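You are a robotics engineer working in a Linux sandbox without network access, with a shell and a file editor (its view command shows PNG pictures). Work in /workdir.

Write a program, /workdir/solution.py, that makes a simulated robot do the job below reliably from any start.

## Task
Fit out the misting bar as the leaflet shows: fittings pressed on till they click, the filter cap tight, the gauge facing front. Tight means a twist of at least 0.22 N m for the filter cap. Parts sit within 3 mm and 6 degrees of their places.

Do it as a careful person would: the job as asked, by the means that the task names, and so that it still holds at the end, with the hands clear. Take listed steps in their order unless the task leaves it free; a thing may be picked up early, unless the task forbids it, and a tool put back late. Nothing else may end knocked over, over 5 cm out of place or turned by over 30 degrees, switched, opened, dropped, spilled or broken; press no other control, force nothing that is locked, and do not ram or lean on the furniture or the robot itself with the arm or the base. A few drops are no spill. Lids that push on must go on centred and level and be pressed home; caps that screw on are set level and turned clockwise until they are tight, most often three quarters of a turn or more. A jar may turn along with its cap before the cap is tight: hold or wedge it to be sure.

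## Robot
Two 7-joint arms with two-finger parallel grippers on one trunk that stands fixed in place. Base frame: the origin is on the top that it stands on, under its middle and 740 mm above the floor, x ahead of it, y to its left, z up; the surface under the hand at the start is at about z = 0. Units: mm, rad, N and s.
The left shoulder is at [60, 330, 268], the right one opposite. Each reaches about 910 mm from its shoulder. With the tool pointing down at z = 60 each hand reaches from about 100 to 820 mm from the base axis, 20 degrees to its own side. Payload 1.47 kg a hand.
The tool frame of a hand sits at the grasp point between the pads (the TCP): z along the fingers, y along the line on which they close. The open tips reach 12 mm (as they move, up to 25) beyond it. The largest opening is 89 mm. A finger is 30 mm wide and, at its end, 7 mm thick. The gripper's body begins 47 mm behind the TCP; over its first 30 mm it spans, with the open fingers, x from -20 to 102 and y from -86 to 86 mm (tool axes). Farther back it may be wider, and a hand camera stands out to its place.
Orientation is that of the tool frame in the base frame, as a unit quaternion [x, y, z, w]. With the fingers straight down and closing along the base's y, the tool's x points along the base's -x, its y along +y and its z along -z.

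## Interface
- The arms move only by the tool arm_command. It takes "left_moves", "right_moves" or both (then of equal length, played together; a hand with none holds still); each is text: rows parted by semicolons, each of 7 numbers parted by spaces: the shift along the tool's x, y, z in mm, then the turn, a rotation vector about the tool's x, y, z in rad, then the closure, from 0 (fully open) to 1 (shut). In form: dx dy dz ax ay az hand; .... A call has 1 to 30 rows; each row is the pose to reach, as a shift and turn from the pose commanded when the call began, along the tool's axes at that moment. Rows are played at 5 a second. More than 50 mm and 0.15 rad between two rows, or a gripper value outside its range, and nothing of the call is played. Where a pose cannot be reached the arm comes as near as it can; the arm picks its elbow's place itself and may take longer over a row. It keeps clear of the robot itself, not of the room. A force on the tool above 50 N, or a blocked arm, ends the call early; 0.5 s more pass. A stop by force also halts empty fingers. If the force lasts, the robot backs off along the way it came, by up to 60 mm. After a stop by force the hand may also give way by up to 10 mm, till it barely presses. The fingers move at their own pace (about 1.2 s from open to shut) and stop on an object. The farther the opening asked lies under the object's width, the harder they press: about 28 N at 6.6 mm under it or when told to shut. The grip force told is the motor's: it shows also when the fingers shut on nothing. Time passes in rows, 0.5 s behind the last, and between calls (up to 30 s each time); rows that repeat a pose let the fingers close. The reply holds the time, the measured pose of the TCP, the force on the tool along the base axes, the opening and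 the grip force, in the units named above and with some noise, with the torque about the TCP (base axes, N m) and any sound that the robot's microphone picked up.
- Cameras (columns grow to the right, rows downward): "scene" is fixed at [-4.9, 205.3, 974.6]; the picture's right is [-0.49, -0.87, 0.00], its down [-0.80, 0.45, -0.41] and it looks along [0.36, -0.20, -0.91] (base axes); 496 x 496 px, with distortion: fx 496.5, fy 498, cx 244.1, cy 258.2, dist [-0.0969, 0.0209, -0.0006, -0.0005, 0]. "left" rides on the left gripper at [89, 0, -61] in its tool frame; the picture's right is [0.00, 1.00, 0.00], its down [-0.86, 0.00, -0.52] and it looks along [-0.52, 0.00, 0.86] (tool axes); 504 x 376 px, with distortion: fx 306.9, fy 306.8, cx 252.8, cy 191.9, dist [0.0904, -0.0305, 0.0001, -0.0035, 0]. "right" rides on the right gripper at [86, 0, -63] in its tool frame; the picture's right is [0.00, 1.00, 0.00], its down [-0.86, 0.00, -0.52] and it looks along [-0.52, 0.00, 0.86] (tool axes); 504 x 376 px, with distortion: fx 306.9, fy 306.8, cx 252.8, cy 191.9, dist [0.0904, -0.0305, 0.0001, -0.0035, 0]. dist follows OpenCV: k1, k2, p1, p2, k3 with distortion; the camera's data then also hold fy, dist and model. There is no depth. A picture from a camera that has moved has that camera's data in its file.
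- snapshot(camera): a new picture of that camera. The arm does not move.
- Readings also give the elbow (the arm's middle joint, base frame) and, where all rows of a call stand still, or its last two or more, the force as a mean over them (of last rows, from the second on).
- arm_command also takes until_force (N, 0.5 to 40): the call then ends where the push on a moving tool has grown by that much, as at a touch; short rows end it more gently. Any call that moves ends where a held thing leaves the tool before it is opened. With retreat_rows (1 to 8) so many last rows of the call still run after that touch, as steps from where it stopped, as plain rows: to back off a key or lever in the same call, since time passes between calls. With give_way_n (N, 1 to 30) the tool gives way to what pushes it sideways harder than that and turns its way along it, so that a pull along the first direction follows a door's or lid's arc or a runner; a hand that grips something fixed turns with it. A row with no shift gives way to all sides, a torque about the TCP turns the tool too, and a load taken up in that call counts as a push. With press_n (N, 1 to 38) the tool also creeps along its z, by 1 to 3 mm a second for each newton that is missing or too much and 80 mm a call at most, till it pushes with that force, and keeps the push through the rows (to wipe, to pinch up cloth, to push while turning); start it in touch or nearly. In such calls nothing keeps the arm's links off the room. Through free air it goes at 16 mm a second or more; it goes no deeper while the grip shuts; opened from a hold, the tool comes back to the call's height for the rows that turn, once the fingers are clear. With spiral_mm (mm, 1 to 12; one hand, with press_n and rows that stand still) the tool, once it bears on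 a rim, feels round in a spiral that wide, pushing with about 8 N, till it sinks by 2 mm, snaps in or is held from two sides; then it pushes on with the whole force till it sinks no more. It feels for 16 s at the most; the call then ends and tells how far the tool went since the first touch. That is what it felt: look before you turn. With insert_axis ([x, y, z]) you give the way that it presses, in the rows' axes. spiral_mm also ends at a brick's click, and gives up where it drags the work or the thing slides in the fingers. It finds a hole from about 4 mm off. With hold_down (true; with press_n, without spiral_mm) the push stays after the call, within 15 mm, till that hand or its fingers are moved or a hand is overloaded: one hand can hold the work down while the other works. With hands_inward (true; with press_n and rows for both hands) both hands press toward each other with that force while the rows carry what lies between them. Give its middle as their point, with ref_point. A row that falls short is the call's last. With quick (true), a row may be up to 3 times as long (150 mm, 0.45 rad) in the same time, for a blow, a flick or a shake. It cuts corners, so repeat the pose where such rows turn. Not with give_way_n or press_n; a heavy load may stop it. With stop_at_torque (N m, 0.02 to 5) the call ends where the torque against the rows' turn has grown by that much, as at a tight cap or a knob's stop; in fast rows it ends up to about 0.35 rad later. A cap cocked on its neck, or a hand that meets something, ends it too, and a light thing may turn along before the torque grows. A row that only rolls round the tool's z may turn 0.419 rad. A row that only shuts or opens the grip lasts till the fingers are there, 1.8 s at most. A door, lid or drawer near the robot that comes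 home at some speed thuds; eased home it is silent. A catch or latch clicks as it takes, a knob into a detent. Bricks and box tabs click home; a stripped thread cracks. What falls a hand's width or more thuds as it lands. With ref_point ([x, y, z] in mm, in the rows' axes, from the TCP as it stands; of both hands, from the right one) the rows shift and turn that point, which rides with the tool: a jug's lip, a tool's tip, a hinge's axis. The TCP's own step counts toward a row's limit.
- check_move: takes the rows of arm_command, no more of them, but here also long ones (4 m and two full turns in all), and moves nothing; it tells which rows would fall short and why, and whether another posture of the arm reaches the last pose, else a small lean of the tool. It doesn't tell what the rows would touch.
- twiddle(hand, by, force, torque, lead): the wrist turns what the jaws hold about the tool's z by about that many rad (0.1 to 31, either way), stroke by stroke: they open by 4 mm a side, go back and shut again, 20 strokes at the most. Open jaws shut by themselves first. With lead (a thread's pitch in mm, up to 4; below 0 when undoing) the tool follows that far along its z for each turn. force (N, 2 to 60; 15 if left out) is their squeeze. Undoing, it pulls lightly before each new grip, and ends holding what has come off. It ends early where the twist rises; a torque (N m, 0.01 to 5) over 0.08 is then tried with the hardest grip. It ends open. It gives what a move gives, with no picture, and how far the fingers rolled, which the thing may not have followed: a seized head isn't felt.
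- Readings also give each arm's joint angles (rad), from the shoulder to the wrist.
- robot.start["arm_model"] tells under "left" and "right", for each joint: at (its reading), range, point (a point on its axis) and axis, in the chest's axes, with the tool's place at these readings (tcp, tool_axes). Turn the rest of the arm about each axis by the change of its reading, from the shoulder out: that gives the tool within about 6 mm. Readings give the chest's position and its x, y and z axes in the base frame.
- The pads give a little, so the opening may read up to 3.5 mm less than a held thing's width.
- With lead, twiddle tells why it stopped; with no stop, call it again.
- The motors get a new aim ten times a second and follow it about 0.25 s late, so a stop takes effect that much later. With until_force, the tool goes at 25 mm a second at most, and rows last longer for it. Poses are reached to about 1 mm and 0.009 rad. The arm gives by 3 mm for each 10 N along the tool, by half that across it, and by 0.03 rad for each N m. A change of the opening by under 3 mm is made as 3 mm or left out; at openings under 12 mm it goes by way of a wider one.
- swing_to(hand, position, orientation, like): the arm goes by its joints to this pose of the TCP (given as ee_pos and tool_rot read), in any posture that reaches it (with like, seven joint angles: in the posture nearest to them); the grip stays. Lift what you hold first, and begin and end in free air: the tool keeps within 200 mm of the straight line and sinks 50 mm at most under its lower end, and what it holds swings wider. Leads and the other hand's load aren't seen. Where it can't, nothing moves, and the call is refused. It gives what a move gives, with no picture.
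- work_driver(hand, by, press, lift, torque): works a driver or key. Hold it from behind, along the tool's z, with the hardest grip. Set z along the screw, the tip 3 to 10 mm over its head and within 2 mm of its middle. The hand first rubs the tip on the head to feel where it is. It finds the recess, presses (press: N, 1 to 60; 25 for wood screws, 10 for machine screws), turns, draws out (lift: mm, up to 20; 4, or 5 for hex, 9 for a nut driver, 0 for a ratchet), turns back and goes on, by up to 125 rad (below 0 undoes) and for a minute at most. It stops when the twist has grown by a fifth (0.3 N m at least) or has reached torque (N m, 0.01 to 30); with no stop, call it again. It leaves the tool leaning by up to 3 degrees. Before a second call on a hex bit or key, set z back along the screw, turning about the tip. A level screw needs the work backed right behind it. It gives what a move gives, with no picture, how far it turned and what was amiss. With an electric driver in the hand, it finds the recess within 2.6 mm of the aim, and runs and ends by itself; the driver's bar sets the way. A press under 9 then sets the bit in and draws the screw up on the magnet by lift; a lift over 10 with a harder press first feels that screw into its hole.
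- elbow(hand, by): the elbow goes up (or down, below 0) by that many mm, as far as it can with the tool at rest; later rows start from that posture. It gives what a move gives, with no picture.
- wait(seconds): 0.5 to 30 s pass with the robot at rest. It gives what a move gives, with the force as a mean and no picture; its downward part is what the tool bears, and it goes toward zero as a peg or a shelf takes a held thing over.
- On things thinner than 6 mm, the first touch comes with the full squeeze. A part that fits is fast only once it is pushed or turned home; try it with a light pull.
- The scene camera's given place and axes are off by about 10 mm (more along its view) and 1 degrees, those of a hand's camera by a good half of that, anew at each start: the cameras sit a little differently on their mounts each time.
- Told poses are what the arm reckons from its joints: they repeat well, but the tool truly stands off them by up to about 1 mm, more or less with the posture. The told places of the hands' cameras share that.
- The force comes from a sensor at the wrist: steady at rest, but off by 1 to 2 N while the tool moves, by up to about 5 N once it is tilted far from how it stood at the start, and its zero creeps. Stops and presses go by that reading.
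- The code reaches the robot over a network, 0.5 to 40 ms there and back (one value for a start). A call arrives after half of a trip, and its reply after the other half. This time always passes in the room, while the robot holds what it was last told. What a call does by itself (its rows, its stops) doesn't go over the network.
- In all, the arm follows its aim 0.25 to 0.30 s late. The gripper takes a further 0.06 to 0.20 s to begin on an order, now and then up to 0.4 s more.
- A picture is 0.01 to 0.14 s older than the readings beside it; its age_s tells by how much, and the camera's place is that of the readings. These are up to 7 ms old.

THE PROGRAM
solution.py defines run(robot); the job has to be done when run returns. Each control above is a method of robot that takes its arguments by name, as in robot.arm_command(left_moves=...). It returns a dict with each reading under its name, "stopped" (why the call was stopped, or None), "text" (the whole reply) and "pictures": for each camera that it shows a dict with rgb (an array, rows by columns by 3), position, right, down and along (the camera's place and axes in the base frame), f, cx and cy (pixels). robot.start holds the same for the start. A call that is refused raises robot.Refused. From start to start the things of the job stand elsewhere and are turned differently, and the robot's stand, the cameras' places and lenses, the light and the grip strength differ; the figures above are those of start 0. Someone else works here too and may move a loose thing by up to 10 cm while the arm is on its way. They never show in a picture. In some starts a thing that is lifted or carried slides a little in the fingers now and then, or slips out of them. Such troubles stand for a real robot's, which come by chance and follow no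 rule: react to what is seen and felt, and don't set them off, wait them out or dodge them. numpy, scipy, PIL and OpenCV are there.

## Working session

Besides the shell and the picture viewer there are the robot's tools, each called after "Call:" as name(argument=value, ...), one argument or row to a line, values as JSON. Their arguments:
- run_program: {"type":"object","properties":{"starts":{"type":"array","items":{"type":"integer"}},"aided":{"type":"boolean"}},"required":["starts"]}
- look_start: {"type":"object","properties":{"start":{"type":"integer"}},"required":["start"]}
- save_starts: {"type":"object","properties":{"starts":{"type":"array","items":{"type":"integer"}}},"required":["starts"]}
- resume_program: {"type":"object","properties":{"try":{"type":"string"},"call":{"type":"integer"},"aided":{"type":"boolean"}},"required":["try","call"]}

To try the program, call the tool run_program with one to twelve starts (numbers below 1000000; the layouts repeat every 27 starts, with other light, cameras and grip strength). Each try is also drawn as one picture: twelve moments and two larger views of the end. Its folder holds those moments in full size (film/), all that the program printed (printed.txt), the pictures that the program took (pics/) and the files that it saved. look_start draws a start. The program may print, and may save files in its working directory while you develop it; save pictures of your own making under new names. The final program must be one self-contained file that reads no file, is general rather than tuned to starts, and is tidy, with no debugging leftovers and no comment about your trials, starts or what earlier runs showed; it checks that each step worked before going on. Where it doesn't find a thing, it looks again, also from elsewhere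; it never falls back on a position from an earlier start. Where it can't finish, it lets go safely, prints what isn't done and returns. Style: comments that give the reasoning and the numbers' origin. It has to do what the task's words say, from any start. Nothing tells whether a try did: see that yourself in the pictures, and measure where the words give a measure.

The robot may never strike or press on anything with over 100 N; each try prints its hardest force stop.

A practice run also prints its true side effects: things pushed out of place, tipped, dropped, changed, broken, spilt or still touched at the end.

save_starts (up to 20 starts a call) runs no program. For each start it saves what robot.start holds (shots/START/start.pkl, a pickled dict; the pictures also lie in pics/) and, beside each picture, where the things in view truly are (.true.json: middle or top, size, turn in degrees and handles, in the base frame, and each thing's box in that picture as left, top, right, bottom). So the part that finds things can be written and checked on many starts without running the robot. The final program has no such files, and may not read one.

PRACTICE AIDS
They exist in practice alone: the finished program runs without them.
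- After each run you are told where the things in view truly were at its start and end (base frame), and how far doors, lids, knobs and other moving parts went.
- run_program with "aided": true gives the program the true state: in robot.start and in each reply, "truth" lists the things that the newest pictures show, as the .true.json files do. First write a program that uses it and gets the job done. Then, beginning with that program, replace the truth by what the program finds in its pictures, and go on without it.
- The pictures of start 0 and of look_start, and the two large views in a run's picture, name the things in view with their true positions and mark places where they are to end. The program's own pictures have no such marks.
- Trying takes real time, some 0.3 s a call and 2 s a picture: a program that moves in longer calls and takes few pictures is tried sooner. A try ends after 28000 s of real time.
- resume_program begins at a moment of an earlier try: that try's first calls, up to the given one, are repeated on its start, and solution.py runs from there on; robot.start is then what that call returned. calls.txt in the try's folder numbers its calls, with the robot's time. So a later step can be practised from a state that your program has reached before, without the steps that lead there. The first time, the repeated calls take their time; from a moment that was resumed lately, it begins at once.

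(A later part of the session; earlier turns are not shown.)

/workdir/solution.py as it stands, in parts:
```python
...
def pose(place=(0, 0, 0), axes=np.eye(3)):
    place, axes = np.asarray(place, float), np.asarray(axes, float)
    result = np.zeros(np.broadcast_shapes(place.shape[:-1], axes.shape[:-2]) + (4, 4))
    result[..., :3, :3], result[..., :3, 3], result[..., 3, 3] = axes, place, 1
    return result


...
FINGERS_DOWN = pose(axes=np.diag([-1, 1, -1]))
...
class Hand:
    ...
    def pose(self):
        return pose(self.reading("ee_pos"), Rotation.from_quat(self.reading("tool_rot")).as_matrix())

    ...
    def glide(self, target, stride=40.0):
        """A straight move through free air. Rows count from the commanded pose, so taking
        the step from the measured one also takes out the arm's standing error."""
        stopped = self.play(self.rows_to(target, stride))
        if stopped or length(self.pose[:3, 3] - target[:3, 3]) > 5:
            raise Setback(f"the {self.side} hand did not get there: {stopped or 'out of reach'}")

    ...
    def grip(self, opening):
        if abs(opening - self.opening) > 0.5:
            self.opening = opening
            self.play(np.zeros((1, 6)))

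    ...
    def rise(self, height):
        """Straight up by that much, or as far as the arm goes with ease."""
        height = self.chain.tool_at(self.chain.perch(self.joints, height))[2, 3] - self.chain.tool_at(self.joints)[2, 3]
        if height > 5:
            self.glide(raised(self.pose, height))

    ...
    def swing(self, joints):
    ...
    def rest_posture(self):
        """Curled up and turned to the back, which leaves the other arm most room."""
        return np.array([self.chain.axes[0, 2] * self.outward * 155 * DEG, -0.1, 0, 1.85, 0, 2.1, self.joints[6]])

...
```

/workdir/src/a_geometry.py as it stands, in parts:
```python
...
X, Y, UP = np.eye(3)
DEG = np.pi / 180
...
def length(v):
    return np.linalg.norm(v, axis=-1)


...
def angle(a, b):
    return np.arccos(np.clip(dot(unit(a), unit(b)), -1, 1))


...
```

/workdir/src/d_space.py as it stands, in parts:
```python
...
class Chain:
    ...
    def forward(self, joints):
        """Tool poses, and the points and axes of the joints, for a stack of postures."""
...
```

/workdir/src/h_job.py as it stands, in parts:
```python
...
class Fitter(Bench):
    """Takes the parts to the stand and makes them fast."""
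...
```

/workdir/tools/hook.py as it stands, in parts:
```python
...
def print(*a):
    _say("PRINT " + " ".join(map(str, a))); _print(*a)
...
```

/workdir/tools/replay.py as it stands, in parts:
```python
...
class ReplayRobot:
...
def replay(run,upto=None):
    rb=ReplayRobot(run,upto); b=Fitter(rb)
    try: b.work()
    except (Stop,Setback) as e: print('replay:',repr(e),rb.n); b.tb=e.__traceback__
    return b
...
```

```bash
cd /workdir; cat > /tmp/a.py <<'E'
exec(open('/workdir/tools/replay.py').read())
np.set_printoptions(precision=2,suppress=True,linewidth=190)
rb=ReplayRobot('021'); b=Fitter(rb); log=rb.log
last={s:np.array(rb.start[s+'_joint angles']) for s in('left','right')}
seen=set()
for i,(n,k,r) in enumerate(log):
    if n=='swing_to':
        h=b.hands[k['hand']=='right']; a=last[k['hand']]; z=np.array(k['like'])
        key=(tuple(a.round(1)),tuple(z.round(1)))
        if (isinstance(r,str) or a[5]*z[5]<0) and key not in seen and len(seen)<45:
            seen.add(key)
            J=np.linspace(a,z,41); T,P,L=h.chain.forward(J); pl=T[:,:3,3]; line=pl[-1]-pl[0]
            sh=np.clip((pl-pl[0])@line/(line@line),0,1); dev=length(pl-pl[0]-np.outer(sh,line)).max(); sink=pl[[0,-1],2].min()-pl[:,2].min()
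            lean=angle(T[:,:3,2],-UP)/DEG
            print(i+1,k['hand'][0],'REF' if isinstance(r,str) else 'ok ',a,z,f'dev {dev:.0f} sink {sink:.0f} lean {lean[0]:.0f} {lean.max():.0f} {lean[-1]:.0f}')
    if n in('swing_to','arm_command') and not isinstance(r,str):
        last={s:np.array(r[s+'_joint angles']) for s in('left','right')}
E
python3 /tmp/a.py
```

```text
352 r ok  [-0.28  0.06 -0.07  1.98 -1.11  0.59 -0.5 ] [-0.76 -0.41  0.    2.61 -2.75 -1.23  0.43] dev 78 sink 2 lean 54 61 26
361 r REF [-0.73 -0.43 -0.02  2.58 -2.75 -1.25  0.46] [ 0.44 -0.27 -0.25  2.06 -0.65  0.88  1.51] dev 78 sink 0 lean 25 68 39
362 r REF [-0.73 -0.43 -0.02  2.58 -2.75 -1.25  0.46] [-0.15 -0.47 -0.01  2.2  -1.1   0.51  1.09] dev 95 sink 0 lean 25 75 69
363 r REF [-0.73 -0.43 -0.02  2.58 -2.75 -1.25  0.46] [ 0.45 -0.21 -0.25  2.1  -0.59  0.82  1.45] dev 87 sink 0 lean 25 65 35
364 r REF [-0.73 -0.43 -0.02  2.58 -2.75 -1.25  0.46] [-0.15 -0.47 -0.01  2.2  -1.1   0.51  1.05] dev 95 sink 0 lean 25 75 69
368 r REF [-0.17 -0.26  0.01  2.36 -2.01 -0.51  0.72] [ 0.57 -0.09 -0.01  2.08 -1.16  0.35  1.05] dev 44 sink 0 lean 52 64 60
369 r REF [-0.17 -0.26  0.01  2.36 -2.01 -0.51  0.72] [ 0.26 -0.33 -0.01  2.08 -0.76  0.84  0.91] dev 49 sink 0 lean 52 69 50
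370 r REF [-0.17 -0.26  0.01  2.36 -2.01 -0.51  0.72] [ 0.55 -0.14  0.01  2.14 -1.16  0.33  1.31] dev 42 sink 0 lean 52 63 59
371 r REF [-0.17 -0.26  0.01  2.36 -2.01 -0.51  0.72] [ 0.55 -0.32  0.    2.05 -0.58  1.01  1.31] dev 106 sink 0 lean 52 68 39
372 r REF [-0.17 -0.26  0.01  2.36 -2.01 -0.51  0.72] [ 0.57 -0.05  0.01  2.03 -1.16  0.35  0.8 ] dev 47 sink 0 lean 52 64 60
373 r REF [-0.17 -0.26  0.01  2.36 -2.01 -0.51  0.72] [ 0.57 -0.27  0.    1.99 -0.58  1.02  0.8 ] dev 109 sink 0 lean 52 68 39
374 r REF [-0.17 -0.26  0.01  2.36 -2.01 -0.51  0.72] [ 0.7  -0.11  0.01  2.16 -1.33  0.35  1.27] dev 47 sink 0 lean 52 62 60
375 r REF [-0.17 -0.26  0.01  2.36 -2.01 -0.51  0.72] [ 0.7  -0.31  0.    2.06 -0.66  1.02  1.27] dev 116 sink 0 lean 52 67 41
376 r REF [-0.17 -0.26  0.01  2.36 -2.01 -0.51  0.72] [ 0.6  -0.18  0.01  2.19 -0.82  0.33  0.34] dev 60 sink 0 lean 52 63 53
377 r REF [-0.17 -0.26  0.01  2.36 -2.01 -0.51  0.72] [ 0.48 -0.35  0.    2.09 -0.51  0.94  0.4 ] dev 99 sink 0 lean 52 68 38
378 r REF [-0.17 -0.26  0.01  2.36 -2.01 -0.51  0.72] [ 0.55 -0.09  0.01  1.97 -1.15  0.44  1.01] dev 46 sink 0 lean 52 67 64
379 r REF [-0.17 -0.26  0.01  2.36 -2.01 -0.51  0.72] [ 0.55 -0.29  0.    1.96 -0.58  1.07  1.01] dev 108 sink 0 lean 52 69 39
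380 r REF [-0.17 -0.26  0.01  2.36 -2.01 -0.51  0.72] [ 0.6  -0.18  0.01  2.06 -0.82  0.46  0.33] dev 64 sink 0 lean 52 66 56
381 r REF [-0.17 -0.26  0.01  2.36 -2.01 -0.51  0.72] [ 0.48 -0.34  0.    2.03 -0.51  0.99  0.4 ] dev 100 sink 0 lean 52 69 38
382 r REF [-0.17 -0.26  0.01  2.36 -2.01 -0.51  0.72] [ 0.55 -0.16  0.01  2.06 -1.15  0.42  1.28] dev 43 sink 0 lean 52 67 63
383 r REF [-0.17 -0.26  0.01  2.36 -2.01 -0.51  0.72] [ 0.55 -0.33  0.    2.01 -0.58  1.06  1.28] dev 108 sink 0 lean 52 69 39
384 r REF [-0.17 -0.26  0.01  2.36 -2.01 -0.51  0.72] [ 0.57 -0.02  0.01  1.88 -1.15  0.46  0.77] dev 51 sink 0 lean 52 68 64
385 r REF [-0.17 -0.26  0.01  2.36 -2.01 -0.51  0.72] [ 0.58 -0.26  0.    1.92 -0.58  1.08  0.77] dev 112 sink 0 lean 52 69 39
386 r REF [-0.17 -0.26  0.01  2.36 -2.01 -0.51  0.72] [ 0.72 -0.13  0.01  2.07 -1.31  0.45  1.23] dev 52 sink 0 lean 52 66 64
387 r REF [-0.17 -0.26  0.01  2.36 -2.01 -0.51  0.72] [ 0.73 -0.31  0.    2.01 -0.65  1.07  1.23] dev 122 sink 0 lean 52 69 41
388 r REF [-0.17 -0.26  0.01  2.36 -2.01 -0.51  0.72] [ 0.47 -0.14  0.01  1.92 -1.02  0.44  0.4 ] dev 41 sink 0 lean 52 71 66
389 r REF [-0.17 -0.26  0.01  2.36 -2.01 -0.51  0.72] [ 0.48 -0.32  0.    1.93 -0.51  1.07  0.4 ] dev 103 sink 0 lean 52 70 38
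390 r REF [-0.17 -0.26  0.01  2.36 -2.01 -0.51  0.72] [ 0.54 -0.16  0.01  1.94 -1.04  0.43  0.2 ] dev 48 sink 0 lean 52 71 66
391 r REF [-0.17 -0.26  0.01  2.36 -2.01 -0.51  0.72] [ 0.55 -0.33  0.    1.95 -0.52  1.06  0.2 ] dev 113 sink 0 lean 52 70 39
392 r REF [-0.17 -0.26  0.01  2.36 -2.01 -0.51  0.72] [ 0.63 -0.54  0.01  2.32 -0.85  0.39  0.37] dev 57 sink 0 lean 52 71 64
393 r REF [-0.17 -0.26  0.01  2.36 -2.01 -0.51  0.72] [ 0.5  -0.5   0.    2.14 -0.52  0.97  0.43] dev 104 sink 0 lean 52 70 41
394 r REF [-0.17 -0.26  0.01  2.36 -2.01 -0.51  0.72] [ 0.55 -0.03  0.01  1.76 -1.15  0.59  0.97] dev 51 sink 0 lean 52 73 69
395 r REF [-0.17 -0.26  0.01  2.36 -2.01 -0.51  0.72] [ 0.55 -0.26  0.    1.85 -0.57  1.14  0.97] dev 111 sink 0 lean 52 71 40
396 r REF [-0.17 -0.26  0.01  2.36 -2.01 -0.51  0.72] [ 0.41 -0.17  0.01  1.96 -1.    0.43  0.59] dev 33 sink 0 lean 52 70 65
397 r REF [-0.17 -0.26  0.01  2.36 -2.01 -0.51  0.72] [ 0.41 -0.34  0.    1.96 -0.5   1.06  0.59] dev 95 sink 0 lean 52 70 38
398 r REF [-0.17 -0.26  0.01  2.36 -2.01 -0.51  0.72] [ 0.55 -0.09  0.01  2.08 -1.16  0.34  1.05] dev 44 sink 0 lean 52 64 60
399 r REF [-0.17 -0.26  0.01  2.36 -2.01 -0.51  0.72] [ 0.56 -0.3   0.    2.02 -0.58  1.02  1.05] dev 106 sink 0 lean 52 68 39
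458 r REF [-0.17 -0.26  0.01  2.36 -2.01 -0.51  0.72] [-1.06 -0.21  0.01  2.18 -1.31  0.4   0.72] dev 143 sink 0 lean 52 65 63
459 r REF [-0.17 -0.26  0.01  2.36 -2.01 -0.51  0.72] [-0.8  -0.3   0.01  2.19 -1.26  0.36  0.72] dev 104 sink 0 lean 52 68 67
463 r REF [ 0.   -0.14  0.02  2.27 -2.08 -0.53  0.93] [ 0.66 -0.03 -0.    2.03 -1.21  0.33  1.16] dev 35 sink 0 lean 48 63 60
464 r REF [ 0.   -0.14  0.02  2.27 -2.08 -0.53  0.93] [ 0.39 -0.29 -0.    2.04 -0.8   0.83  1.07] dev 63 sink 0 lean 48 68 51
465 r REF [ 0.   -0.14  0.02  2.27 -2.08 -0.53  0.93] [ 0.78 -0.05  0.01  2.12 -1.36  0.34  1.37] dev 42 sink 0 lean 48 61 60
466 r REF [ 0.   -0.14  0.02  2.27 -2.08 -0.53  0.93] [ 0.79 -0.28  0.01  2.03 -0.68  1.02  1.37] dev 110 sink 0 lean 48 67 42
467 r REF [ 0.   -0.14  0.02  2.27 -2.08 -0.53  0.93] [ 0.64 -0.08  0.01  2.1  -1.2   0.32  1.42] dev 34 sink 0 lean 48 62 59
468 r REF [ 0.   -0.14  0.02  2.27 -2.08 -0.53  0.93] [ 0.64 -0.29  0.01  2.02 -0.6   1.    1.42] dev 97 sink 0 lean 48 67 39
```

```bash
cd /workdir; cat > exp/sw.py <<'E'
def run(robot):
    np.set_printoptions(precision=2,suppress=True,linewidth=190)
    b=Fitter(robot); b.floor=0; L,R=b.hands
    def sw(h,q):
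        try: h.swing(np.array(q,float)); return True
        except robot.Refused as e: return False
    L.rise(100); 
    print(sw(L,[-1.2,-0.2,0,2.1,0.1,1.9,0.6]),sw(L,L.rest_posture()))
    A=[-0.17,-0.26,0.01,2.36,-2.01,-0.51,0.72]
    print(sw(R,[-0.34,0.06,-0.01,1.98,-1.12,0.59,-0.5]),sw(R,[-0.76,-0.41,0,2.61,-2.75,-1.23,0.43]),sw(R,A))
    tests=[[0.55,-0.32,0,2.05,-0.58,1.01,1.31],[0.26,-0.33,-0.01,2.08,-0.76,0.84,0.91],[-0.34,0.06,-0.01,1.98,-1.12,0.59,-0.5],
      [-0.17,-0.26,0.01,2.36,-2.01,0.6,0.72],[-0.17,-0.26,0.01,2.36,-2.8,0.6,0.72],[-0.17,-0.26,0.01,2.36,0,0.8,0.72],[-0.17,-0.26,0.01,2.36,0.8,0.8,0.72],
      [-0.17,-0.26,0.01,2.36,-1.0,-0.5,0.72],[-0.17,-0.26,0.01,2.36,0,-0.5,0.72],[-0.17,-0.26,0.01,2.36,-2.01,-0.2,0.72],[-0.17,-0.26,0.01,2.36,-2.01,-0.05,0.72],
      [-0.17,-0.26,0.01,2.36,-1.57,-0.2,0.72],[-0.17,-0.26,0.01,2.36,-1.57,-0.1,0.72],[-0.17,-0.26,0.01,2.36,-2.8,-0.0,0.72],[-0.17,-0.26,0.01,2.36,-2.8,0.1,0.72],]
    for q in tests:
        t=b.link.reply['t']; ok=sw(R,q); j=R.joints; dt=b.link.reply['t']-t
        back=sw(R,A)
        print(np.array(q),ok,j if ok else '',f'{dt:.1f}','back',back)
        if not back: print(sw(R,[-0.34,0.06,-0.01,1.98,-1.12,0.59,-0.5]),sw(R,[-0.76,-0.41,0,2.61,-2.75,-1.23,0.43]),sw(R,A))
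E
cat src/[a-z]_*.py exp/sw.py > solution.py
```

```text
(no output)
```

Call:
run_program(
  starts=[0],
  aided=true,
)

```text
start 0: the program ran to its end; ended at 79 s after 36 calls; force stops 0; side effects: none; picture: runs/022_start0/film.png
truly, at the start (base frame, mm): misting bar stand middle [277.0, -33.0, 37.0], turned 179.0 degrees; filter screen middle [267.0, -199.0, 34.0], turned 42.0 degrees; red riser pipe middle [332.0, 173.0, 14.0], turned -149.0 degrees; red mist nozzle middle [323.0, 242.0, 18.0], turned -90.0 degrees; yellow riser pipe middle [390.0, 290.0, 61.0], turned -90.0 degrees; yellow mist nozzle middle [467.0, 238.0, 9.0], turned 13.0 degrees; green riser pipe middle [390.0, 350.0, 74.0], turned -90.0 degrees; green mist nozzle middle [317.0, 316.0, 18.0], turned 132.0 degrees; filter cap middle [300.0, -348.0, 22.0], turned -96.0 degrees; pressure gauge middle [379.0, -357.0, 47.0], turned -96.0 degrees; end stopper middle [224.0, -357.0, 20.0], turned -29.0 degrees; tap grip middle [415.0, 152.0, 8.0], turned -116.0 degrees; hose coupling middle [173.0, 258.0, 13.0], turned -177.0 degrees; leaflet middle [568.0, -20.0, 133.0], turned -85.0 degrees; ware board middle [310.0, 290.0, 13.0], turned -90.0 degrees
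truly, at the end (base frame, mm): misting bar stand middle [277.0, -33.0, 37.0], turned 179.0 degrees; filter screen middle [267.0, -199.0, 34.0], turned 42.0 degrees; red riser pipe middle [332.0, 173.0, 14.0], turned -149.0 degrees; red mist nozzle middle [323.0, 242.0, 18.0], turned -90.0 degrees; yellow riser pipe middle [390.0, 290.0, 61.0], turned -90.0 degrees; yellow mist nozzle middle [467.0, 238.0, 9.0], turned 13.0 degrees; green riser pipe middle [390.0, 350.0, 74.0], turned -90.0 degrees; green mist nozzle middle [317.0, 316.0, 18.0], turned 132.0 degrees; filter cap middle [300.0, -348.0, 22.0], turned -96.0 degrees; pressure gauge middle [379.0, -357.0, 47.0], turned -96.0 degrees; end stopper middle [224.0, -357.0, 20.0], turned -29.0 degrees; tap grip middle [415.0, 152.0, 8.0], turned -116.0 degrees; hose coupling middle [173.0, 258.0, 13.0], turned -177.0 degrees; leaflet middle [568.0, -20.0, 133.0], turned -85.0 degrees; ware board middle [305.0, -303.0, 13.0], turned -96.0 degrees
True True
True True True
[ 0.55 -0.32  0.    2.05 -0.58  1.01  1.31] True [ 0.51 -0.32  0.04  2.05 -0.56  1.    1.3 ] 2.5 back True
[ 0.26 -0.33 -0.01  2.08 -0.76  0.84  0.91] True [ 0.22 -0.33  0.02  2.08 -0.75  0.83  0.9 ] 2.3 back True
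[-0.34  0.06 -0.01  1.98 -1.12  0.59 -0.5 ] True [-0.35  0.06  0.    1.98 -1.12  0.59 -0.5 ] 2.2 back True
[-0.17 -0.26  0.01  2.36 -2.01  0.6   0.72] True [-0.19 -0.26  0.02  2.36 -2.02  0.58  0.72] 2.1 back True
[-0.17 -0.26  0.01  2.36 -2.8   0.6   0.72] True [-0.13 -0.26 -0.03  2.36 -2.79  0.59  0.7 ] 2.1 back True
[-0.17 -0.26  0.01  2.36  0.    0.8   0.72] True [-0.16 -0.26 -0.    2.36 -0.    0.81  0.72] 3.1 back True
[-0.17 -0.26  0.01  2.36  0.8   0.8   0.72] True [-0.12 -0.26 -0.03  2.36  0.79  0.79  0.73] 3.9 back True
[-0.17 -0.26  0.01  2.36 -1.   -0.5   0.72] True [-0.16 -0.26 -0.    2.36 -1.01 -0.5   0.73] 1.9 back True
[-0.17 -0.26  0.01  2.36  0.   -0.5   0.72] True [-0.16 -0.26  0.01  2.36  0.01 -0.51  0.72] 3.1 back True
[-0.17 -0.26  0.01  2.36 -2.01 -0.2   0.72] True [-0.17 -0.26 -0.    2.38 -1.92 -0.21  0.62] 1.2 back True
[-0.17 -0.26  0.01  2.36 -2.01 -0.05  0.72] True [-0.21 -0.26  0.05  2.36 -1.99 -0.06  0.7 ] 1.3 back True
[-0.17 -0.26  0.01  2.36 -1.57 -0.2   0.72] True [-0.18 -0.26  0.02  2.35 -1.62 -0.2   0.77] 1.3 back True
[-0.17 -0.26  0.01  2.36 -1.57 -0.1   0.72] True [-0.19 -0.26  0.03  2.35 -1.58 -0.11  0.74] 1.4 back True
[-0.17 -0.26  0.01  2.36 -2.8  -0.    0.72] True [-0.15 -0.26 -0.01  2.36 -2.8  -0.    0.72] 1.7 back True
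[-0.17 -0.26  0.01  2.36 -2.8   0.1   0.72] True [-0.12 -0.26 -0.04  2.37 -2.79  0.11  0.7 ] 1.6 back True
```

```bash
cd /workdir; cat > /tmp/a.py <<'E'
exec(open('/workdir/tools/replay.py').read())
np.set_printoptions(precision=2,suppress=True,linewidth=190)
rb=ReplayRobot('021'); b=Fitter(rb); log=rb.log
last={s:np.array(rb.start[s+'_joint angles']) for s in('left','right')}; lr=rb.start
rows=[]
for i,(n,k,r) in enumerate(log):
    if n=='swing_to':
        s=k['hand']; h=b.hands[s=='right']; a=last[s]; z=np.array(k['like'])
        held=lr[s+'_gripper_force']>5 and lr[s+'_finger_gap']>3
        J=np.linspace(a,z,41); T,P,L=h.chain.forward(J); pl=T[:,:3,3]; line=pl[-1]-pl[0]
        sh=np.clip((pl-pl[0])@line/(line@line),0,1); dev=length(pl-pl[0]-np.outer(sh,line)).max(); sink=pl[[0,-1],2].min()-pl[:,2].min()
        lean=angle(T[:,:3,2],-UP)/DEG
        up=angle(T[:,:3,:3]@T[0,2,:3],UP)/DEG
        upe=angle(T[:,:3,:3]@T[-1,2,:3],UP)/DEG
        rows.append((i+1,isinstance(r,str),held,dev,sink,lean[0],lean.max(),lean[-1],lean.max()-max(lean[0],lean[-1]),up.max(),up[-1],up.max()-up[-1],np.abs(z-a).max(),a[5]*z[5]<0,np.abs(J[:,5]).min()))
    if n in('swing_to','arm_command') and not isinstance(r,str):
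        last={s:np.array(r[s+'_joint angles']) for s in('left','right')}; lr=r
R=np.array(rows,float)
print('call ref held dev sink lean0 max end over upmax upend upover dq cross minq6')
print('accepted held'); A=R[(R[:,1]==0)&(R[:,2]==1)]; print(A[np.argsort(-A[:,8])][:22].round(1))
print('refused'); A=R[(R[:,1]==1)]; print(len(A),'not held',(A[:,2]==0).sum(),'no cross',(A[:,13]==0).sum()); print(A[np.argsort(A[:,8])][:8].round(1)); print(A[A[:,13]==0][:20].round(1)); print(A[A[:,2]==0][:10].round(1))
print(R[(R[:,1]==0)&(R[:,13]==1)].round(1))
E
python3 /tmp/a.py
```

```text
call ref held dev sink lean0 max end over upmax upend upover dq cross minq6
accepted held
[[ 69.    0.    1.   65.8   0.   30.   30.   29.8   0.    0.5   0.5   0.    1.1   0.    1.6]
 [ 71.    0.    1.   67.4   0.   30.1  30.1  29.9   0.    0.3   0.2   0.1   1.1   0.    1.5]
 [120.    0.    1.   91.6  16.4  16.2  75.2  75.2   0.   91.3  91.3   0.    2.4   0.    1.5]
 [151.    0.    1.   47.9   9.3  30.1  30.1  30.    0.   51.6   0.3  51.4   4.8   0.    1.5]
 [244.    0.    1.   38.1   0.   38.5  44.7  44.7   0.   81.9  81.9   0.    1.8   0.    1.3]
 [282.    0.    1.  157.2   8.3  64.2  64.2  30.    0.   94.3  94.3   0.    2.    0.    0.5]
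 [316.    0.    1.    2.7   0.   32.5  32.5  17.    0.   49.2  49.2   0.    0.8   0.    1.2]
 [318.    0.    1.   14.1   0.   17.1  34.   34.    0.   37.6  37.6   0.    0.9   0.    1.2]
 [320.    0.    1.   32.6  17.   34.   34.   34.    0.    8.2   0.1   8.1   1.6   0.    1.5]
 [322.    0.    1.   25.1   0.   34.1  34.1  34.    0.   32.5  32.5   0.    1.1   0.    1.4]
 [324.    0.    1.    6.5   2.7  34.1  34.1  34.    0.   16.9  16.9   0.    1.3   0.    1.4]
 [326.    0.    1.    4.    0.   33.6  34.   34.    0.   16.6  16.6   0.    0.8   0.    1.4]
 [328.    0.    1.   20.7   0.   34.1  34.1  17.    0.   37.5  37.5   0.    0.7   0.    1.1]
 [330.    0.    1.    4.5   0.   16.9  34.   34.    0.   37.5  37.5   0.    1.    0.    1.1]
 [332.    0.    1.   18.5   0.   34.   34.    4.9   0.   30.4  30.4   0.    0.6   0.    1.2]
 [333.    0.    1.   11.8   0.    4.8  17.   17.    0.   20.4  20.4   0.    0.6   0.    1.2]
 [335.    0.    1.  154.1   0.   17.2  17.2  17.    0.   33.   33.    0.    1.7   0.    1.2]
 [337.    0.    1.   10.5   0.   16.8  34.   34.    0.   29.1  29.1   0.    1.3   0.    1.5]
 [339.    0.    1.    2.    0.   33.9  33.9  16.8   0.   17.2  17.2   0.    0.3   0.    1.5]
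 [340.    0.    1.   10.7   0.   16.7  34.   34.    0.   17.3  17.3   0.    0.5   0.    1.7]
 [342.    0.    1.   65.3   0.   34.   34.   18.3   0.   16.4  16.4   0.    1.    0.    1.8]
 [343.    0.    1.   44.6   0.   18.4  40.6  40.6   0.   22.7  22.7   0.    1.    0.    1.8]]
refused
479 not held 0 no cross 3
[[888.    1.    1.  105.4   0.  114.  114.   30.2   0.  142.5 134.4   8.1   2.3   0.    1.6]
 [887.    1.    1.  143.1  37.4 114.  114.   23.4   0.  133.9 116.3  17.6   2.4   0.    1.7]
 [885.    1.    1.  130.9   0.   86.   86.   47.5   0.   67.3  62.7   4.6   2.2   0.    0.7]
 [860.    1.    1.   55.3   0.   48.5  69.1  69.1   0.1  25.6  25.6   0.    0.7   1.    0. ]
 [845.    1.    1.   55.6   0.   48.4  69.2  69.2   0.1  25.8  25.8   0.    0.7   1.    0. ]
 [870.    1.    1.   55.    0.   48.6  69.   68.9   0.1  25.4  25.4   0.    0.7   1.    0. ]
 [850.    1.    1.   50.8   0.   52.2  69.6  69.2   0.4  23.3  23.3   0.    0.7   1.    0. ]
 [869.    1.    1.   88.8   0.   48.6  65.7  65.2   0.5  20.3  20.3   0.    0.8   1.    0. ]]
[[885.    1.    1.  130.9   0.   86.   86.   47.5   0.   67.3  62.7   4.6   2.2   0.    0.7]
 [887.    1.    1.  143.1  37.4 114.  114.   23.4   0.  133.9 116.3  17.6   2.4   0.    1.7]
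 [888.    1.    1.  105.4   0.  114.  114.   30.2   0.  142.5 134.4   8.1   2.3   0.    1.6]]
[]
[[352.    0.    0.   78.4   1.6  53.6  60.7  25.6   7.1  58.5  58.5   0.    1.8   1.    0. ]
 [875.    0.    0.  100.2   2.9  72.8  72.8  57.6   0.   55.6  55.6   0.    2.6   1.    0. ]]
```

```bash
cd /workdir; cat > exp/sw.py <<'E'
def run(robot):
    np.set_printoptions(precision=2,suppress=True,linewidth=190)
    b=Fitter(robot); b.floor=0; L,R=b.hands
    def sw(h,q):
        q=np.array(q,float); T=h.chain.forward(np.linspace(h.joints,q,41))[0]; lean=angle(T[:,:3,2],-UP)/DEG; a=h.joints; t=b.link.reply['t']
        try: h.swing(q); ok=True
        except robot.Refused as e: ok=False
        print('ok ' if ok else 'REF',a,q,f'lean {lean[0]:.0f} {lean.max():.0f} {lean[-1]:.0f}',f"{b.link.reply['t']-t:.1f}s")
        return ok
    L.rise(100); 
    sw(L,[-1.2,-0.2,0,2.1,0.1,1.9,0.6]),sw(L,L.rest_posture())
    R.grip(45)
    R.glide(pose((267,-199,200))@FINGERS_DOWN); R.glide(pose((267,-199,60))@FINGERS_DOWN); R.grip(0); print(R.gap); R.glide(pose((267,-199,300))@FINGERS_DOWN)
    H=[0,-0.3,0,2.1,0,1.4,0]
    sw(R,H)
    for q in ([0,-0.3,0,2.1,0,0.6,0],[0,-0.3,0,2.1,0,0.3,0],[0,-0.3,0,2.1,0,0.1,0],[0,-0.3,0,2.1,0,-0.2,0],[0,-0.3,0,2.1,0,-0.5,0],[0,-0.3,0,2.1,1.5,0.7,0],[0,-0.3,0,2.1,1.7,1.4,0],[0,-0.3,0,2.1,2.4,1.4,0],
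              [0,-0.3,0,2.1,-2.8,-1.2,0],[0,0.2,0,2.5,-2.8,-0.6,0],[0,0.2,0,2.5,0,-0.6,0]):
        if sw(R,q) and not sw(R,H): break
    print('--')
    for q in ([0,0.1,0,2.6,0,0.6,0],[0,0.1,0,2.6,0,0.0,0],[0,0.1,0,2.6,-1.4,0.0,1.4],[0,0.1,0,2.6,-2.8,0.0,2.0],[0,0.1,0,2.6,-2.8,-0.6,2.0],[-0.76,-0.41,0,2.61,-2.75,-1.23,0.43],
         [0,0.1,0,2.6,0,0.6,0],[-0.76,-0.1,0,2.6,-2.75,0,0.43],[-0.76,-0.1,0,2.6,0,0,0.43],H):
        sw(R,q)
    print(R.gap)
E
cat src/[a-z]_*.py exp/sw.py > solution.py
```

```text
(no output)
```

Call:
run_program(
  starts=[0],
  aided=true,
)

```text
start 0: the program crashed; ended at 68 s after 30 calls; force stops 1, the hardest at 51 N; side effects: mist screen is still touched; picture: runs/023_start0/film.png
truly, at the start (base frame, mm): misting bar stand middle [277.0, -33.0, 37.0], turned 179.0 degrees; filter screen middle [267.0, -199.0, 34.0], turned 42.0 degrees; red riser pipe middle [332.0, 173.0, 14.0], turned -149.0 degrees; red mist nozzle middle [323.0, 242.0, 18.0], turned -90.0 degrees; yellow riser pipe middle [390.0, 290.0, 61.0], turned -90.0 degrees; yellow mist nozzle middle [467.0, 238.0, 9.0], turned 13.0 degrees; green riser pipe middle [390.0, 350.0, 74.0], turned -90.0 degrees; green mist nozzle middle [317.0, 316.0, 18.0], turned 132.0 degrees; filter cap middle [300.0, -348.0, 22.0], turned -96.0 degrees; pressure gauge middle [379.0, -357.0, 47.0], turned -96.0 degrees; end stopper middle [224.0, -357.0, 20.0], turned -29.0 degrees; tap grip middle [415.0, 152.0, 8.0], turned -116.0 degrees; hose coupling middle [173.0, 258.0, 13.0], turned -177.0 degrees; leaflet middle [568.0, -20.0, 133.0], turned -85.0 degrees; ware board middle [310.0, 290.0, 13.0], turned -90.0 degrees
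truly, at the end (base frame, mm): misting bar stand middle [277.0, -33.0, 37.0], turned 179.0 degrees; filter screen middle [410.0, -330.0, 34.0], turned -142.0 degrees; red riser pipe middle [332.0, 173.0, 14.0], turned -149.0 degrees; red mist nozzle middle [323.0, 242.0, 18.0], turned -90.0 degrees; yellow riser pipe middle [390.0, 290.0, 61.0], turned -90.0 degrees; yellow mist nozzle middle [467.0, 238.0, 9.0], turned 13.0 degrees; green riser pipe middle [390.0, 350.0, 74.0], turned -90.0 degrees; green mist nozzle middle [317.0, 316.0, 18.0], turned 132.0 degrees; filter cap middle [295.0, -348.0, 22.0], turned -97.0 degrees; pressure gauge middle [374.0, -357.0, 47.0], turned -97.0 degrees; end stopper middle [222.0, -356.0, 20.0], turned -10.0 degrees; tap grip middle [415.0, 152.0, 8.0], turned -116.0 degrees; hose coupling middle [173.0, 258.0, 13.0], turned -177.0 degrees; ware board middle [300.0, -303.0, 13.0], turned -97.0 degrees; tea towel middle [283.0, -554.0, 18.0], its own corners [[276.0, -541.0, 1.0], [230.0, -646.0, 5.0], [239.0, -639.0, 14.0], [391.0, -478.0, 1.0]], 30% lying open; leaflet middle [568.0, -20.0, 133.0], turned -85.0 degrees
n 3 60 60 2.0s
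ok  [-0.01 -0.3   0.01  2.1   0.    0.3   0.  ] [ 0.  -0.3  0.   2.1  0.   1.4  0. ] lean 60 60 3 2.0s
ok  [-0.01 -0.3   0.01  2.1   0.01  1.4  -0.01] [ 0.  -0.3  0.   2.1  0.   0.1  0. ] lean 3 71 71 2.2s
ok  [-0.01 -0.3   0.01  2.1   0.    0.11  0.  ] [ 0.  -0.3  0.   2.1  0.   1.4  0. ] lean 71 71 3 2.4s
ok  [-0.01 -0.3   0.01  2.1   0.    1.4   0.  ] [ 0.  -0.3  0.   2.1  0.  -0.2  0. ] lean 4 88 88 2.6s
ok  [-0.   -0.3   0.    2.1   0.   -0.2  -0.01] [ 0.  -0.3  0.   2.1  0.   1.4  0. ] lean 88 88 3 2.6s
ok  [-0.  -0.3  0.   2.1 -0.   1.4  0. ] [ 0.  -0.3  0.   2.1  0.  -0.5  0. ] lean 4 106 106 2.9s
ok  [-0.03 -0.3   0.02  2.1  -0.   -0.5   0.01] [ 0.  -0.3  0.   2.1  0.   1.4  0. ] lean 105 105 3 2.9s
ok  [-0.  -0.3  0.   2.1  0.   1.4  0. ] [ 0.  -0.3  0.   2.1  1.5  0.7  0. ] lean 3 77 77 2.5s
ok  [ 0.01 -0.3  -0.01  2.1   1.49  0.7  -0.  ] [ 0.  -0.3  0.   2.1  0.   1.4  0. ] lean 77 77 3 2.6s
ok  [-0.04 -0.3   0.04  2.1   0.01  1.4  -0.01] [ 0.  -0.3  0.   2.1  1.7  1.4  0. ] lean 4 95 95 2.7s
ok  [ 0.06 -0.3  -0.04  2.1   1.69  1.39  0.  ] [ 0.  -0.3  0.   2.1  0.   1.4  0. ] lean 95 95 3 2.7s
ok  [-0.02 -0.3   0.02  2.1   0.    1.4  -0.  ] [ 0.  -0.3  0.   2.1  2.4  1.4  0. ] lean 3 132 132 3.4s
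ok  [ 0.04 -0.3  -0.03  2.1   2.39  1.4  -0.  ] [ 0.  -0.3  0.   2.1  0.   1.4  0. ] lean 132 132 3 3.7s
REF [-0.01 -0.3   0.01  2.1  -0.    1.4  -0.  ] [ 0.  -0.3  0.   2.1 -2.8 -1.2  0. ] lean 3 77 20 0.0s
REF [-0.01 -0.3   0.01  2.1  -0.    1.4  -0.  ] [ 0.   0.2  0.   2.5 -2.8 -0.6  0. ] lean 3 51 13 0.0s
ok  [-0.01 -0.3   0.01  2.1  -0.    1.4  -0.  ] [ 0.   0.2  0.   2.5  0.  -0.6  0. ] lean 3 60 60 3.0s
ok  [-0.01  0.2   0.01  2.5   0.01 -0.6  -0.01] [ 0.  -0.3  0.   2.1  0.   1.4  0. ] lean 60 60 3 3.0s
--
Traceback (most recent call last):
  File "solution.py", line 2079, in run
    sw(R,q)
    ~~^^^^^
  File "solution.py", line 2063, in sw
    try: h.swing(q); ok=True
         ~~~~~~~^^^
  File "solution.py", line 1245, in swing
    raise Setback(f"the {self.side} hand's swing was stopped: {reply['stopped']}")
<run_path>.Setback: the right hand's swing was stopped: stopped (right hand): the force on the tool passed its limit at 51 N (the readings are from after the stop); the commanded pose is now the measured one
```

```bash
cd /workdir; cat > /tmp/a.py <<'E'
exec(open('/workdir/tools/replay.py').read())
np.set_printoptions(precision=2,suppress=True,linewidth=190)
rb=ReplayRobot('021'); b=Fitter(rb); log=rb.log
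last={s:np.array(rb.start[s+'_joint angles']) for s in('left','right')}; lr=rb.start
S=[]
for i,(n,k,r) in enumerate(log):
    if n=='swing_to':
        s=k['hand']; h=b.hands[s=='right']; a=last[s]; z=np.array(k['like'])
        if lr[s+'_gripper_force']>5 and lr[s+'_finger_gap']>3: S.append((i+1,isinstance(r,str),h,a,z))
    if n in('swing_to','arm_command') and not isinstance(r,str):
        last={s:np.array(r[s+'_joint angles']) for s in('left','right')}; lr=r
H=np.array([0,-0.3,0,2.1,0,1.4,0]); R=b.hands[1]
for q,ref in (([0,-0.3,0,2.1,0,-0.5,0],0),([0,-0.3,0,2.1,1.7,1.4,0],0),([0,-0.3,0,2.1,2.4,1.4,0],0),([0,-0.3,0,2.1,-2.8,-1.2,0],1),([0,0.2,0,2.5,-2.8,-0.6,0],1),([0,0.2,0,2.5,0,-0.6,0],0),([0,-0.3,0,2.1,1.5,0.7,0],0)):
    S.append((0,ref,R,H,np.array(q)))
    if not ref: S.append((0,ref,R,np.array(q),H))
rows=[]
for i,ref,h,a,z in S:
    J=np.linspace(a,z,41); T,P,L=h.chain.forward(J); Z=T[:,:3,2]; U=T[:,2,:3]
    lean=angle(Z,-UP)/DEG
    f=lambda V:((angle(V,V[0]).max()-angle(V[0],V[-1]))/DEG,(angle(V,V[0])+angle(V,V[-1])).max()/DEG-angle(V[0],V[-1])/DEG,np.minimum(angle(V,V[0]),angle(V,V[-1])).max()/DEG,angle(V,V[0]).max()/DEG)
    rows.append((i,ref,lean[0],lean.max(),lean[-1],lean.max()-max(lean[0],lean[-1]),*f(Z),*f(U),lean.max()-lean[-1]))
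A=np.array(rows,float)
names='call ref l0 lmax l1 over z1 z2 z3 z4 u1 u2 u3 u4 overend'.split()
for c in range(2,A.shape[1]): print(names[c],'acc max %.1f'%A[A[:,1]==0,c].max(),'ref min %.1f'%A[A[:,1]==1,c].min())
Rf=A[A[:,1]==1]; print(Rf[np.argsort(Rf[:,5])][:30].round(1)); print(np.percentile(Rf[:,5],[5,10,25,50]))
Ac=A[A[:,1]==0]; print(Ac[np.argsort(-Ac[:,5])][:5].round(1)); print(Ac[Ac[:,0]==0].round(1))
for i,ref,h,a,z in S:
    if i in(860,885,887,888,886,889,884): print(i,ref,a,z)
E
python3 /tmp/a.py
```

```text
l0 acc max 132.0 ref min 3.4
lmax acc max 132.0 ref min 50.9
l1 acc max 132.0 ref min 13.2
over acc max 0.0 ref min 0.0
z1 acc max 1.0 ref min 0.0
z2 acc max 31.4 ref min 0.1
z3 acc max 67.6 ref min 5.3
z4 acc max 133.4 ref min 11.1
u1 acc max 51.4 ref min 0.0
u2 acc max 102.9 ref min 2.9
u3 acc max 66.7 ref min 7.6
u4 acc max 130.4 ref min 14.1
overend acc max 128.6 ref min 0.1
[[885.    1.   86.   86.   47.5   0.    0.   47.4  52.7  65.3   4.6  23.1  36.1  67.3  38.5]
 [887.    1.  114.  114.   23.4   0.    0.    0.1  63.2 129.   17.6  58.9  79.4 133.9  90.6]
 [888.    1.  114.  114.   30.2   0.    0.    3.8  57.8 114.4   8.1  43.3  84.7 142.5  83.7]
 [860.    1.   48.5  69.1  69.1   0.1   0.    3.   29.   55.8   0.    3.1  14.3  25.6   0.1]
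 [845.    1.   48.4  69.2  69.2   0.1   0.    3.1  29.   55.9   0.    3.1  14.3  25.8   0.1]
 [870.    1.   48.6  69.   68.9   0.1   0.    3.   28.9  55.7   0.    3.1  14.1  25.4   0.1]
 [850.    1.   52.2  69.6  69.2   0.4   0.    2.8  27.8  53.5   0.    3.2  13.1  23.3   0.4]
 [869.    1.   48.6  65.7  65.2   0.5   0.    5.   37.5  70.3   0.    3.2  11.5  20.3   0.5]
 [859.    1.   48.5  65.8  65.2   0.6   0.    5.1  37.5  70.3   0.    3.2  11.4  20.3   0.6]
 [844.    1.   48.4  65.8  65.1   0.6   0.    5.2  37.6  70.4   0.    3.3  11.2  20.2   0.6]
 [744.    1.   47.7  67.3  66.5   0.8   0.    6.6  42.2  79.4   0.    5.1  13.3  22.2   0.8]
 [554.    1.   47.9  67.2  66.4   0.8   0.    6.6  42.1  79.3   0.    5.1  13.2  22.    0.8]
 [743.    1.   47.7  63.8  62.9   0.9   0.    9.7  49.1  89.    0.2   4.1   9.8  16.9   0.9]
 [553.    1.   47.9  63.8  62.9   1.    0.    9.6  49.   89.    0.2   4.1   9.7  16.7   1. ]
 [701.    1.   47.7  65.3  64.2   1.    0.    2.3  11.4  22.5   0.    4.6  17.3  30.7   1. ]
 [731.    1.   47.7  65.3  64.2   1.    0.    2.3  11.4  22.5   0.    4.6  17.3  30.7   1. ]
 [671.    1.   47.7  65.3  64.2   1.    0.    2.3  11.4  22.5   0.    4.6  17.3  30.7   1. ]
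 [481.    1.   47.9  65.2  64.2   1.    0.    2.3  11.3  22.1   0.    4.6  17.3  30.7   1. ]
 [511.    1.   47.9  65.2  64.2   1.    0.    2.3  11.3  22.1   0.    4.6  17.3  30.7   1. ]
 [541.    1.   47.9  65.2  64.2   1.    0.    2.3  11.3  22.1   0.    4.6  17.3  30.7   1. ]
 [854.    1.   52.4  65.6  64.4   1.2   0.    4.2  35.8  67.8   0.    3.5   9.8  16.6   1.2]
 [864.    1.   52.4  65.7  64.5   1.2   0.    4.2  35.8  67.7   0.    3.5   9.8  16.6   1.2]
 [719.    1.   47.7  60.8  59.6   1.3   0.    2.5   9.   16.9   0.    3.4  15.9  28.9   1.3]
 [689.    1.   47.7  60.8  59.6   1.3   0.    2.5   9.   16.9   0.    3.4  15.9  28.9   1.3]
 [655.    1.   47.7  60.8  59.6   1.3   0.    2.5   9.   16.9   0.    3.4  15.9  28.9   1.3]
 [529.    1.   47.9  60.9  59.5   1.3   0.    2.6   8.8  16.5   0.    3.4  15.9  29.    1.3]
 [499.    1.   47.9  60.9  59.5   1.3   0.    2.6   8.8  16.5   0.    3.4  15.9  29.    1.3]
 [465.    1.   47.9  60.9  59.5   1.3   0.    2.6   8.8  16.5   0.    3.4  15.9  29.    1.3]
 [839.    1.   51.4  67.7  66.3   1.4   0.    5.7  40.6  77.5   0.    5.2  12.1  19.9   1.4]
 [459.    1.   51.6  67.9  66.5   1.4   0.    5.7  40.6  77.5   0.    5.2  12.3  20.    1.4]]
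[ 1.28  2.07  3.58 10.35]
[[ 69.    0.   30.   30.   29.8   0.    0.    0.4  12.5  24.7   0.    0.2   0.3   0.5   0.2]
 [ 71.    0.   30.1  30.1  29.9   0.    0.    0.9  16.   31.2   0.1   0.3   0.2   0.3   0.2]
 [120.    0.   16.2  75.2  75.2   0.    0.   28.7  57.8  91.4   0.   25.6  56.3  91.3   0. ]
 [151.    0.   30.1  30.1  30.    0.    0.   12.8  36.1  60.1  51.4 102.9  51.5  51.6   0.1]
 [244.    0.   38.5  44.7  44.7   0.    0.    7.6  42.5  77.7   0.   14.   47.6  81.9   0. ]]
[[  0.    0.    3.4 105.5 105.5   0.    0.    0.   54.4 108.9   0.    0.   54.4 108.9   0. ]
 [  0.    0.  105.5 105.5   3.4   0.    0.    0.   54.4 108.9   0.    0.   54.4 108.9 102.1]
 [  0.    0.    3.4  94.9  94.9   0.    0.    0.4  47.9  95.5   0.    0.7  47.3  94.    0. ]
 [  0.    0.   94.9  94.9   3.4   0.    0.    0.4  47.9  95.5   0.    0.7  47.3  94.   91.5]
 [  0.    0.    3.4 132.  132.    0.    0.    1.8  67.6 133.4   0.    3.1  66.7 130.4   0. ]
 [  0.    0.  132.  132.    3.4   0.    0.    1.8  67.6 133.4   0.    3.1  66.7 130.4 128.6]
 [  0.    0.    3.4  59.7  59.7   0.    0.    0.   31.5  63.    0.    0.   31.5  63.    0. ]
 [  0.    0.   59.7  59.7   3.4   0.    0.    0.   31.5  63.    0.    0.   31.5  63.   56.3]
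 [  0.    0.    3.4  77.4  77.4   0.    0.    2.8  40.6  79.9   0.    4.8  39.8  77.1   0. ]
 [  0.    0.   77.4  77.4   3.4   0.    0.    2.8  40.6  79.9   0.    4.8  39.8  77.1  74. ]]
860 True [-1.04 -0.2  -0.01  2.3  -2.16 -0.43  0.77] [-1.32 -0.26 -0.01  2.18 -1.44  0.31  0.76]
884 False [ 1.86  0.31 -0.49  2.15  2.51  0.36 -2.65] [ 1.53 -0.35 -0.74  2.26  1.72  0.72 -2.5 ]
885 True [ 1.46 -0.33 -0.69  2.26  1.74  0.74 -2.5 ] [ 1.21 -0.57  0.38  1.5  -0.5   1.7  -0.48]
886 False [ 1.46 -0.33 -0.69  2.26  1.74  0.74 -2.5 ] [ 1.66 -0.88 -0.65  2.36  1.53  1.28 -2.44]
887 True [ 1.12 -0.66 -0.38  2.37  1.75  1.67 -2.42] [ 1.26 -0.51 -0.12  1.78 -0.32  2.21  0.01]
888 True [ 1.12 -0.66 -0.38  2.37  1.75  1.67 -2.42] [ 0.83  0.6   0.    1.42 -0.09  1.65 -0.17]
889 False [ 1.12 -0.66 -0.38  2.37  1.75  1.67 -2.42] [ 0.83 -0.26 -0.1   1.92  0.41  1.68 -1.3 ]
```

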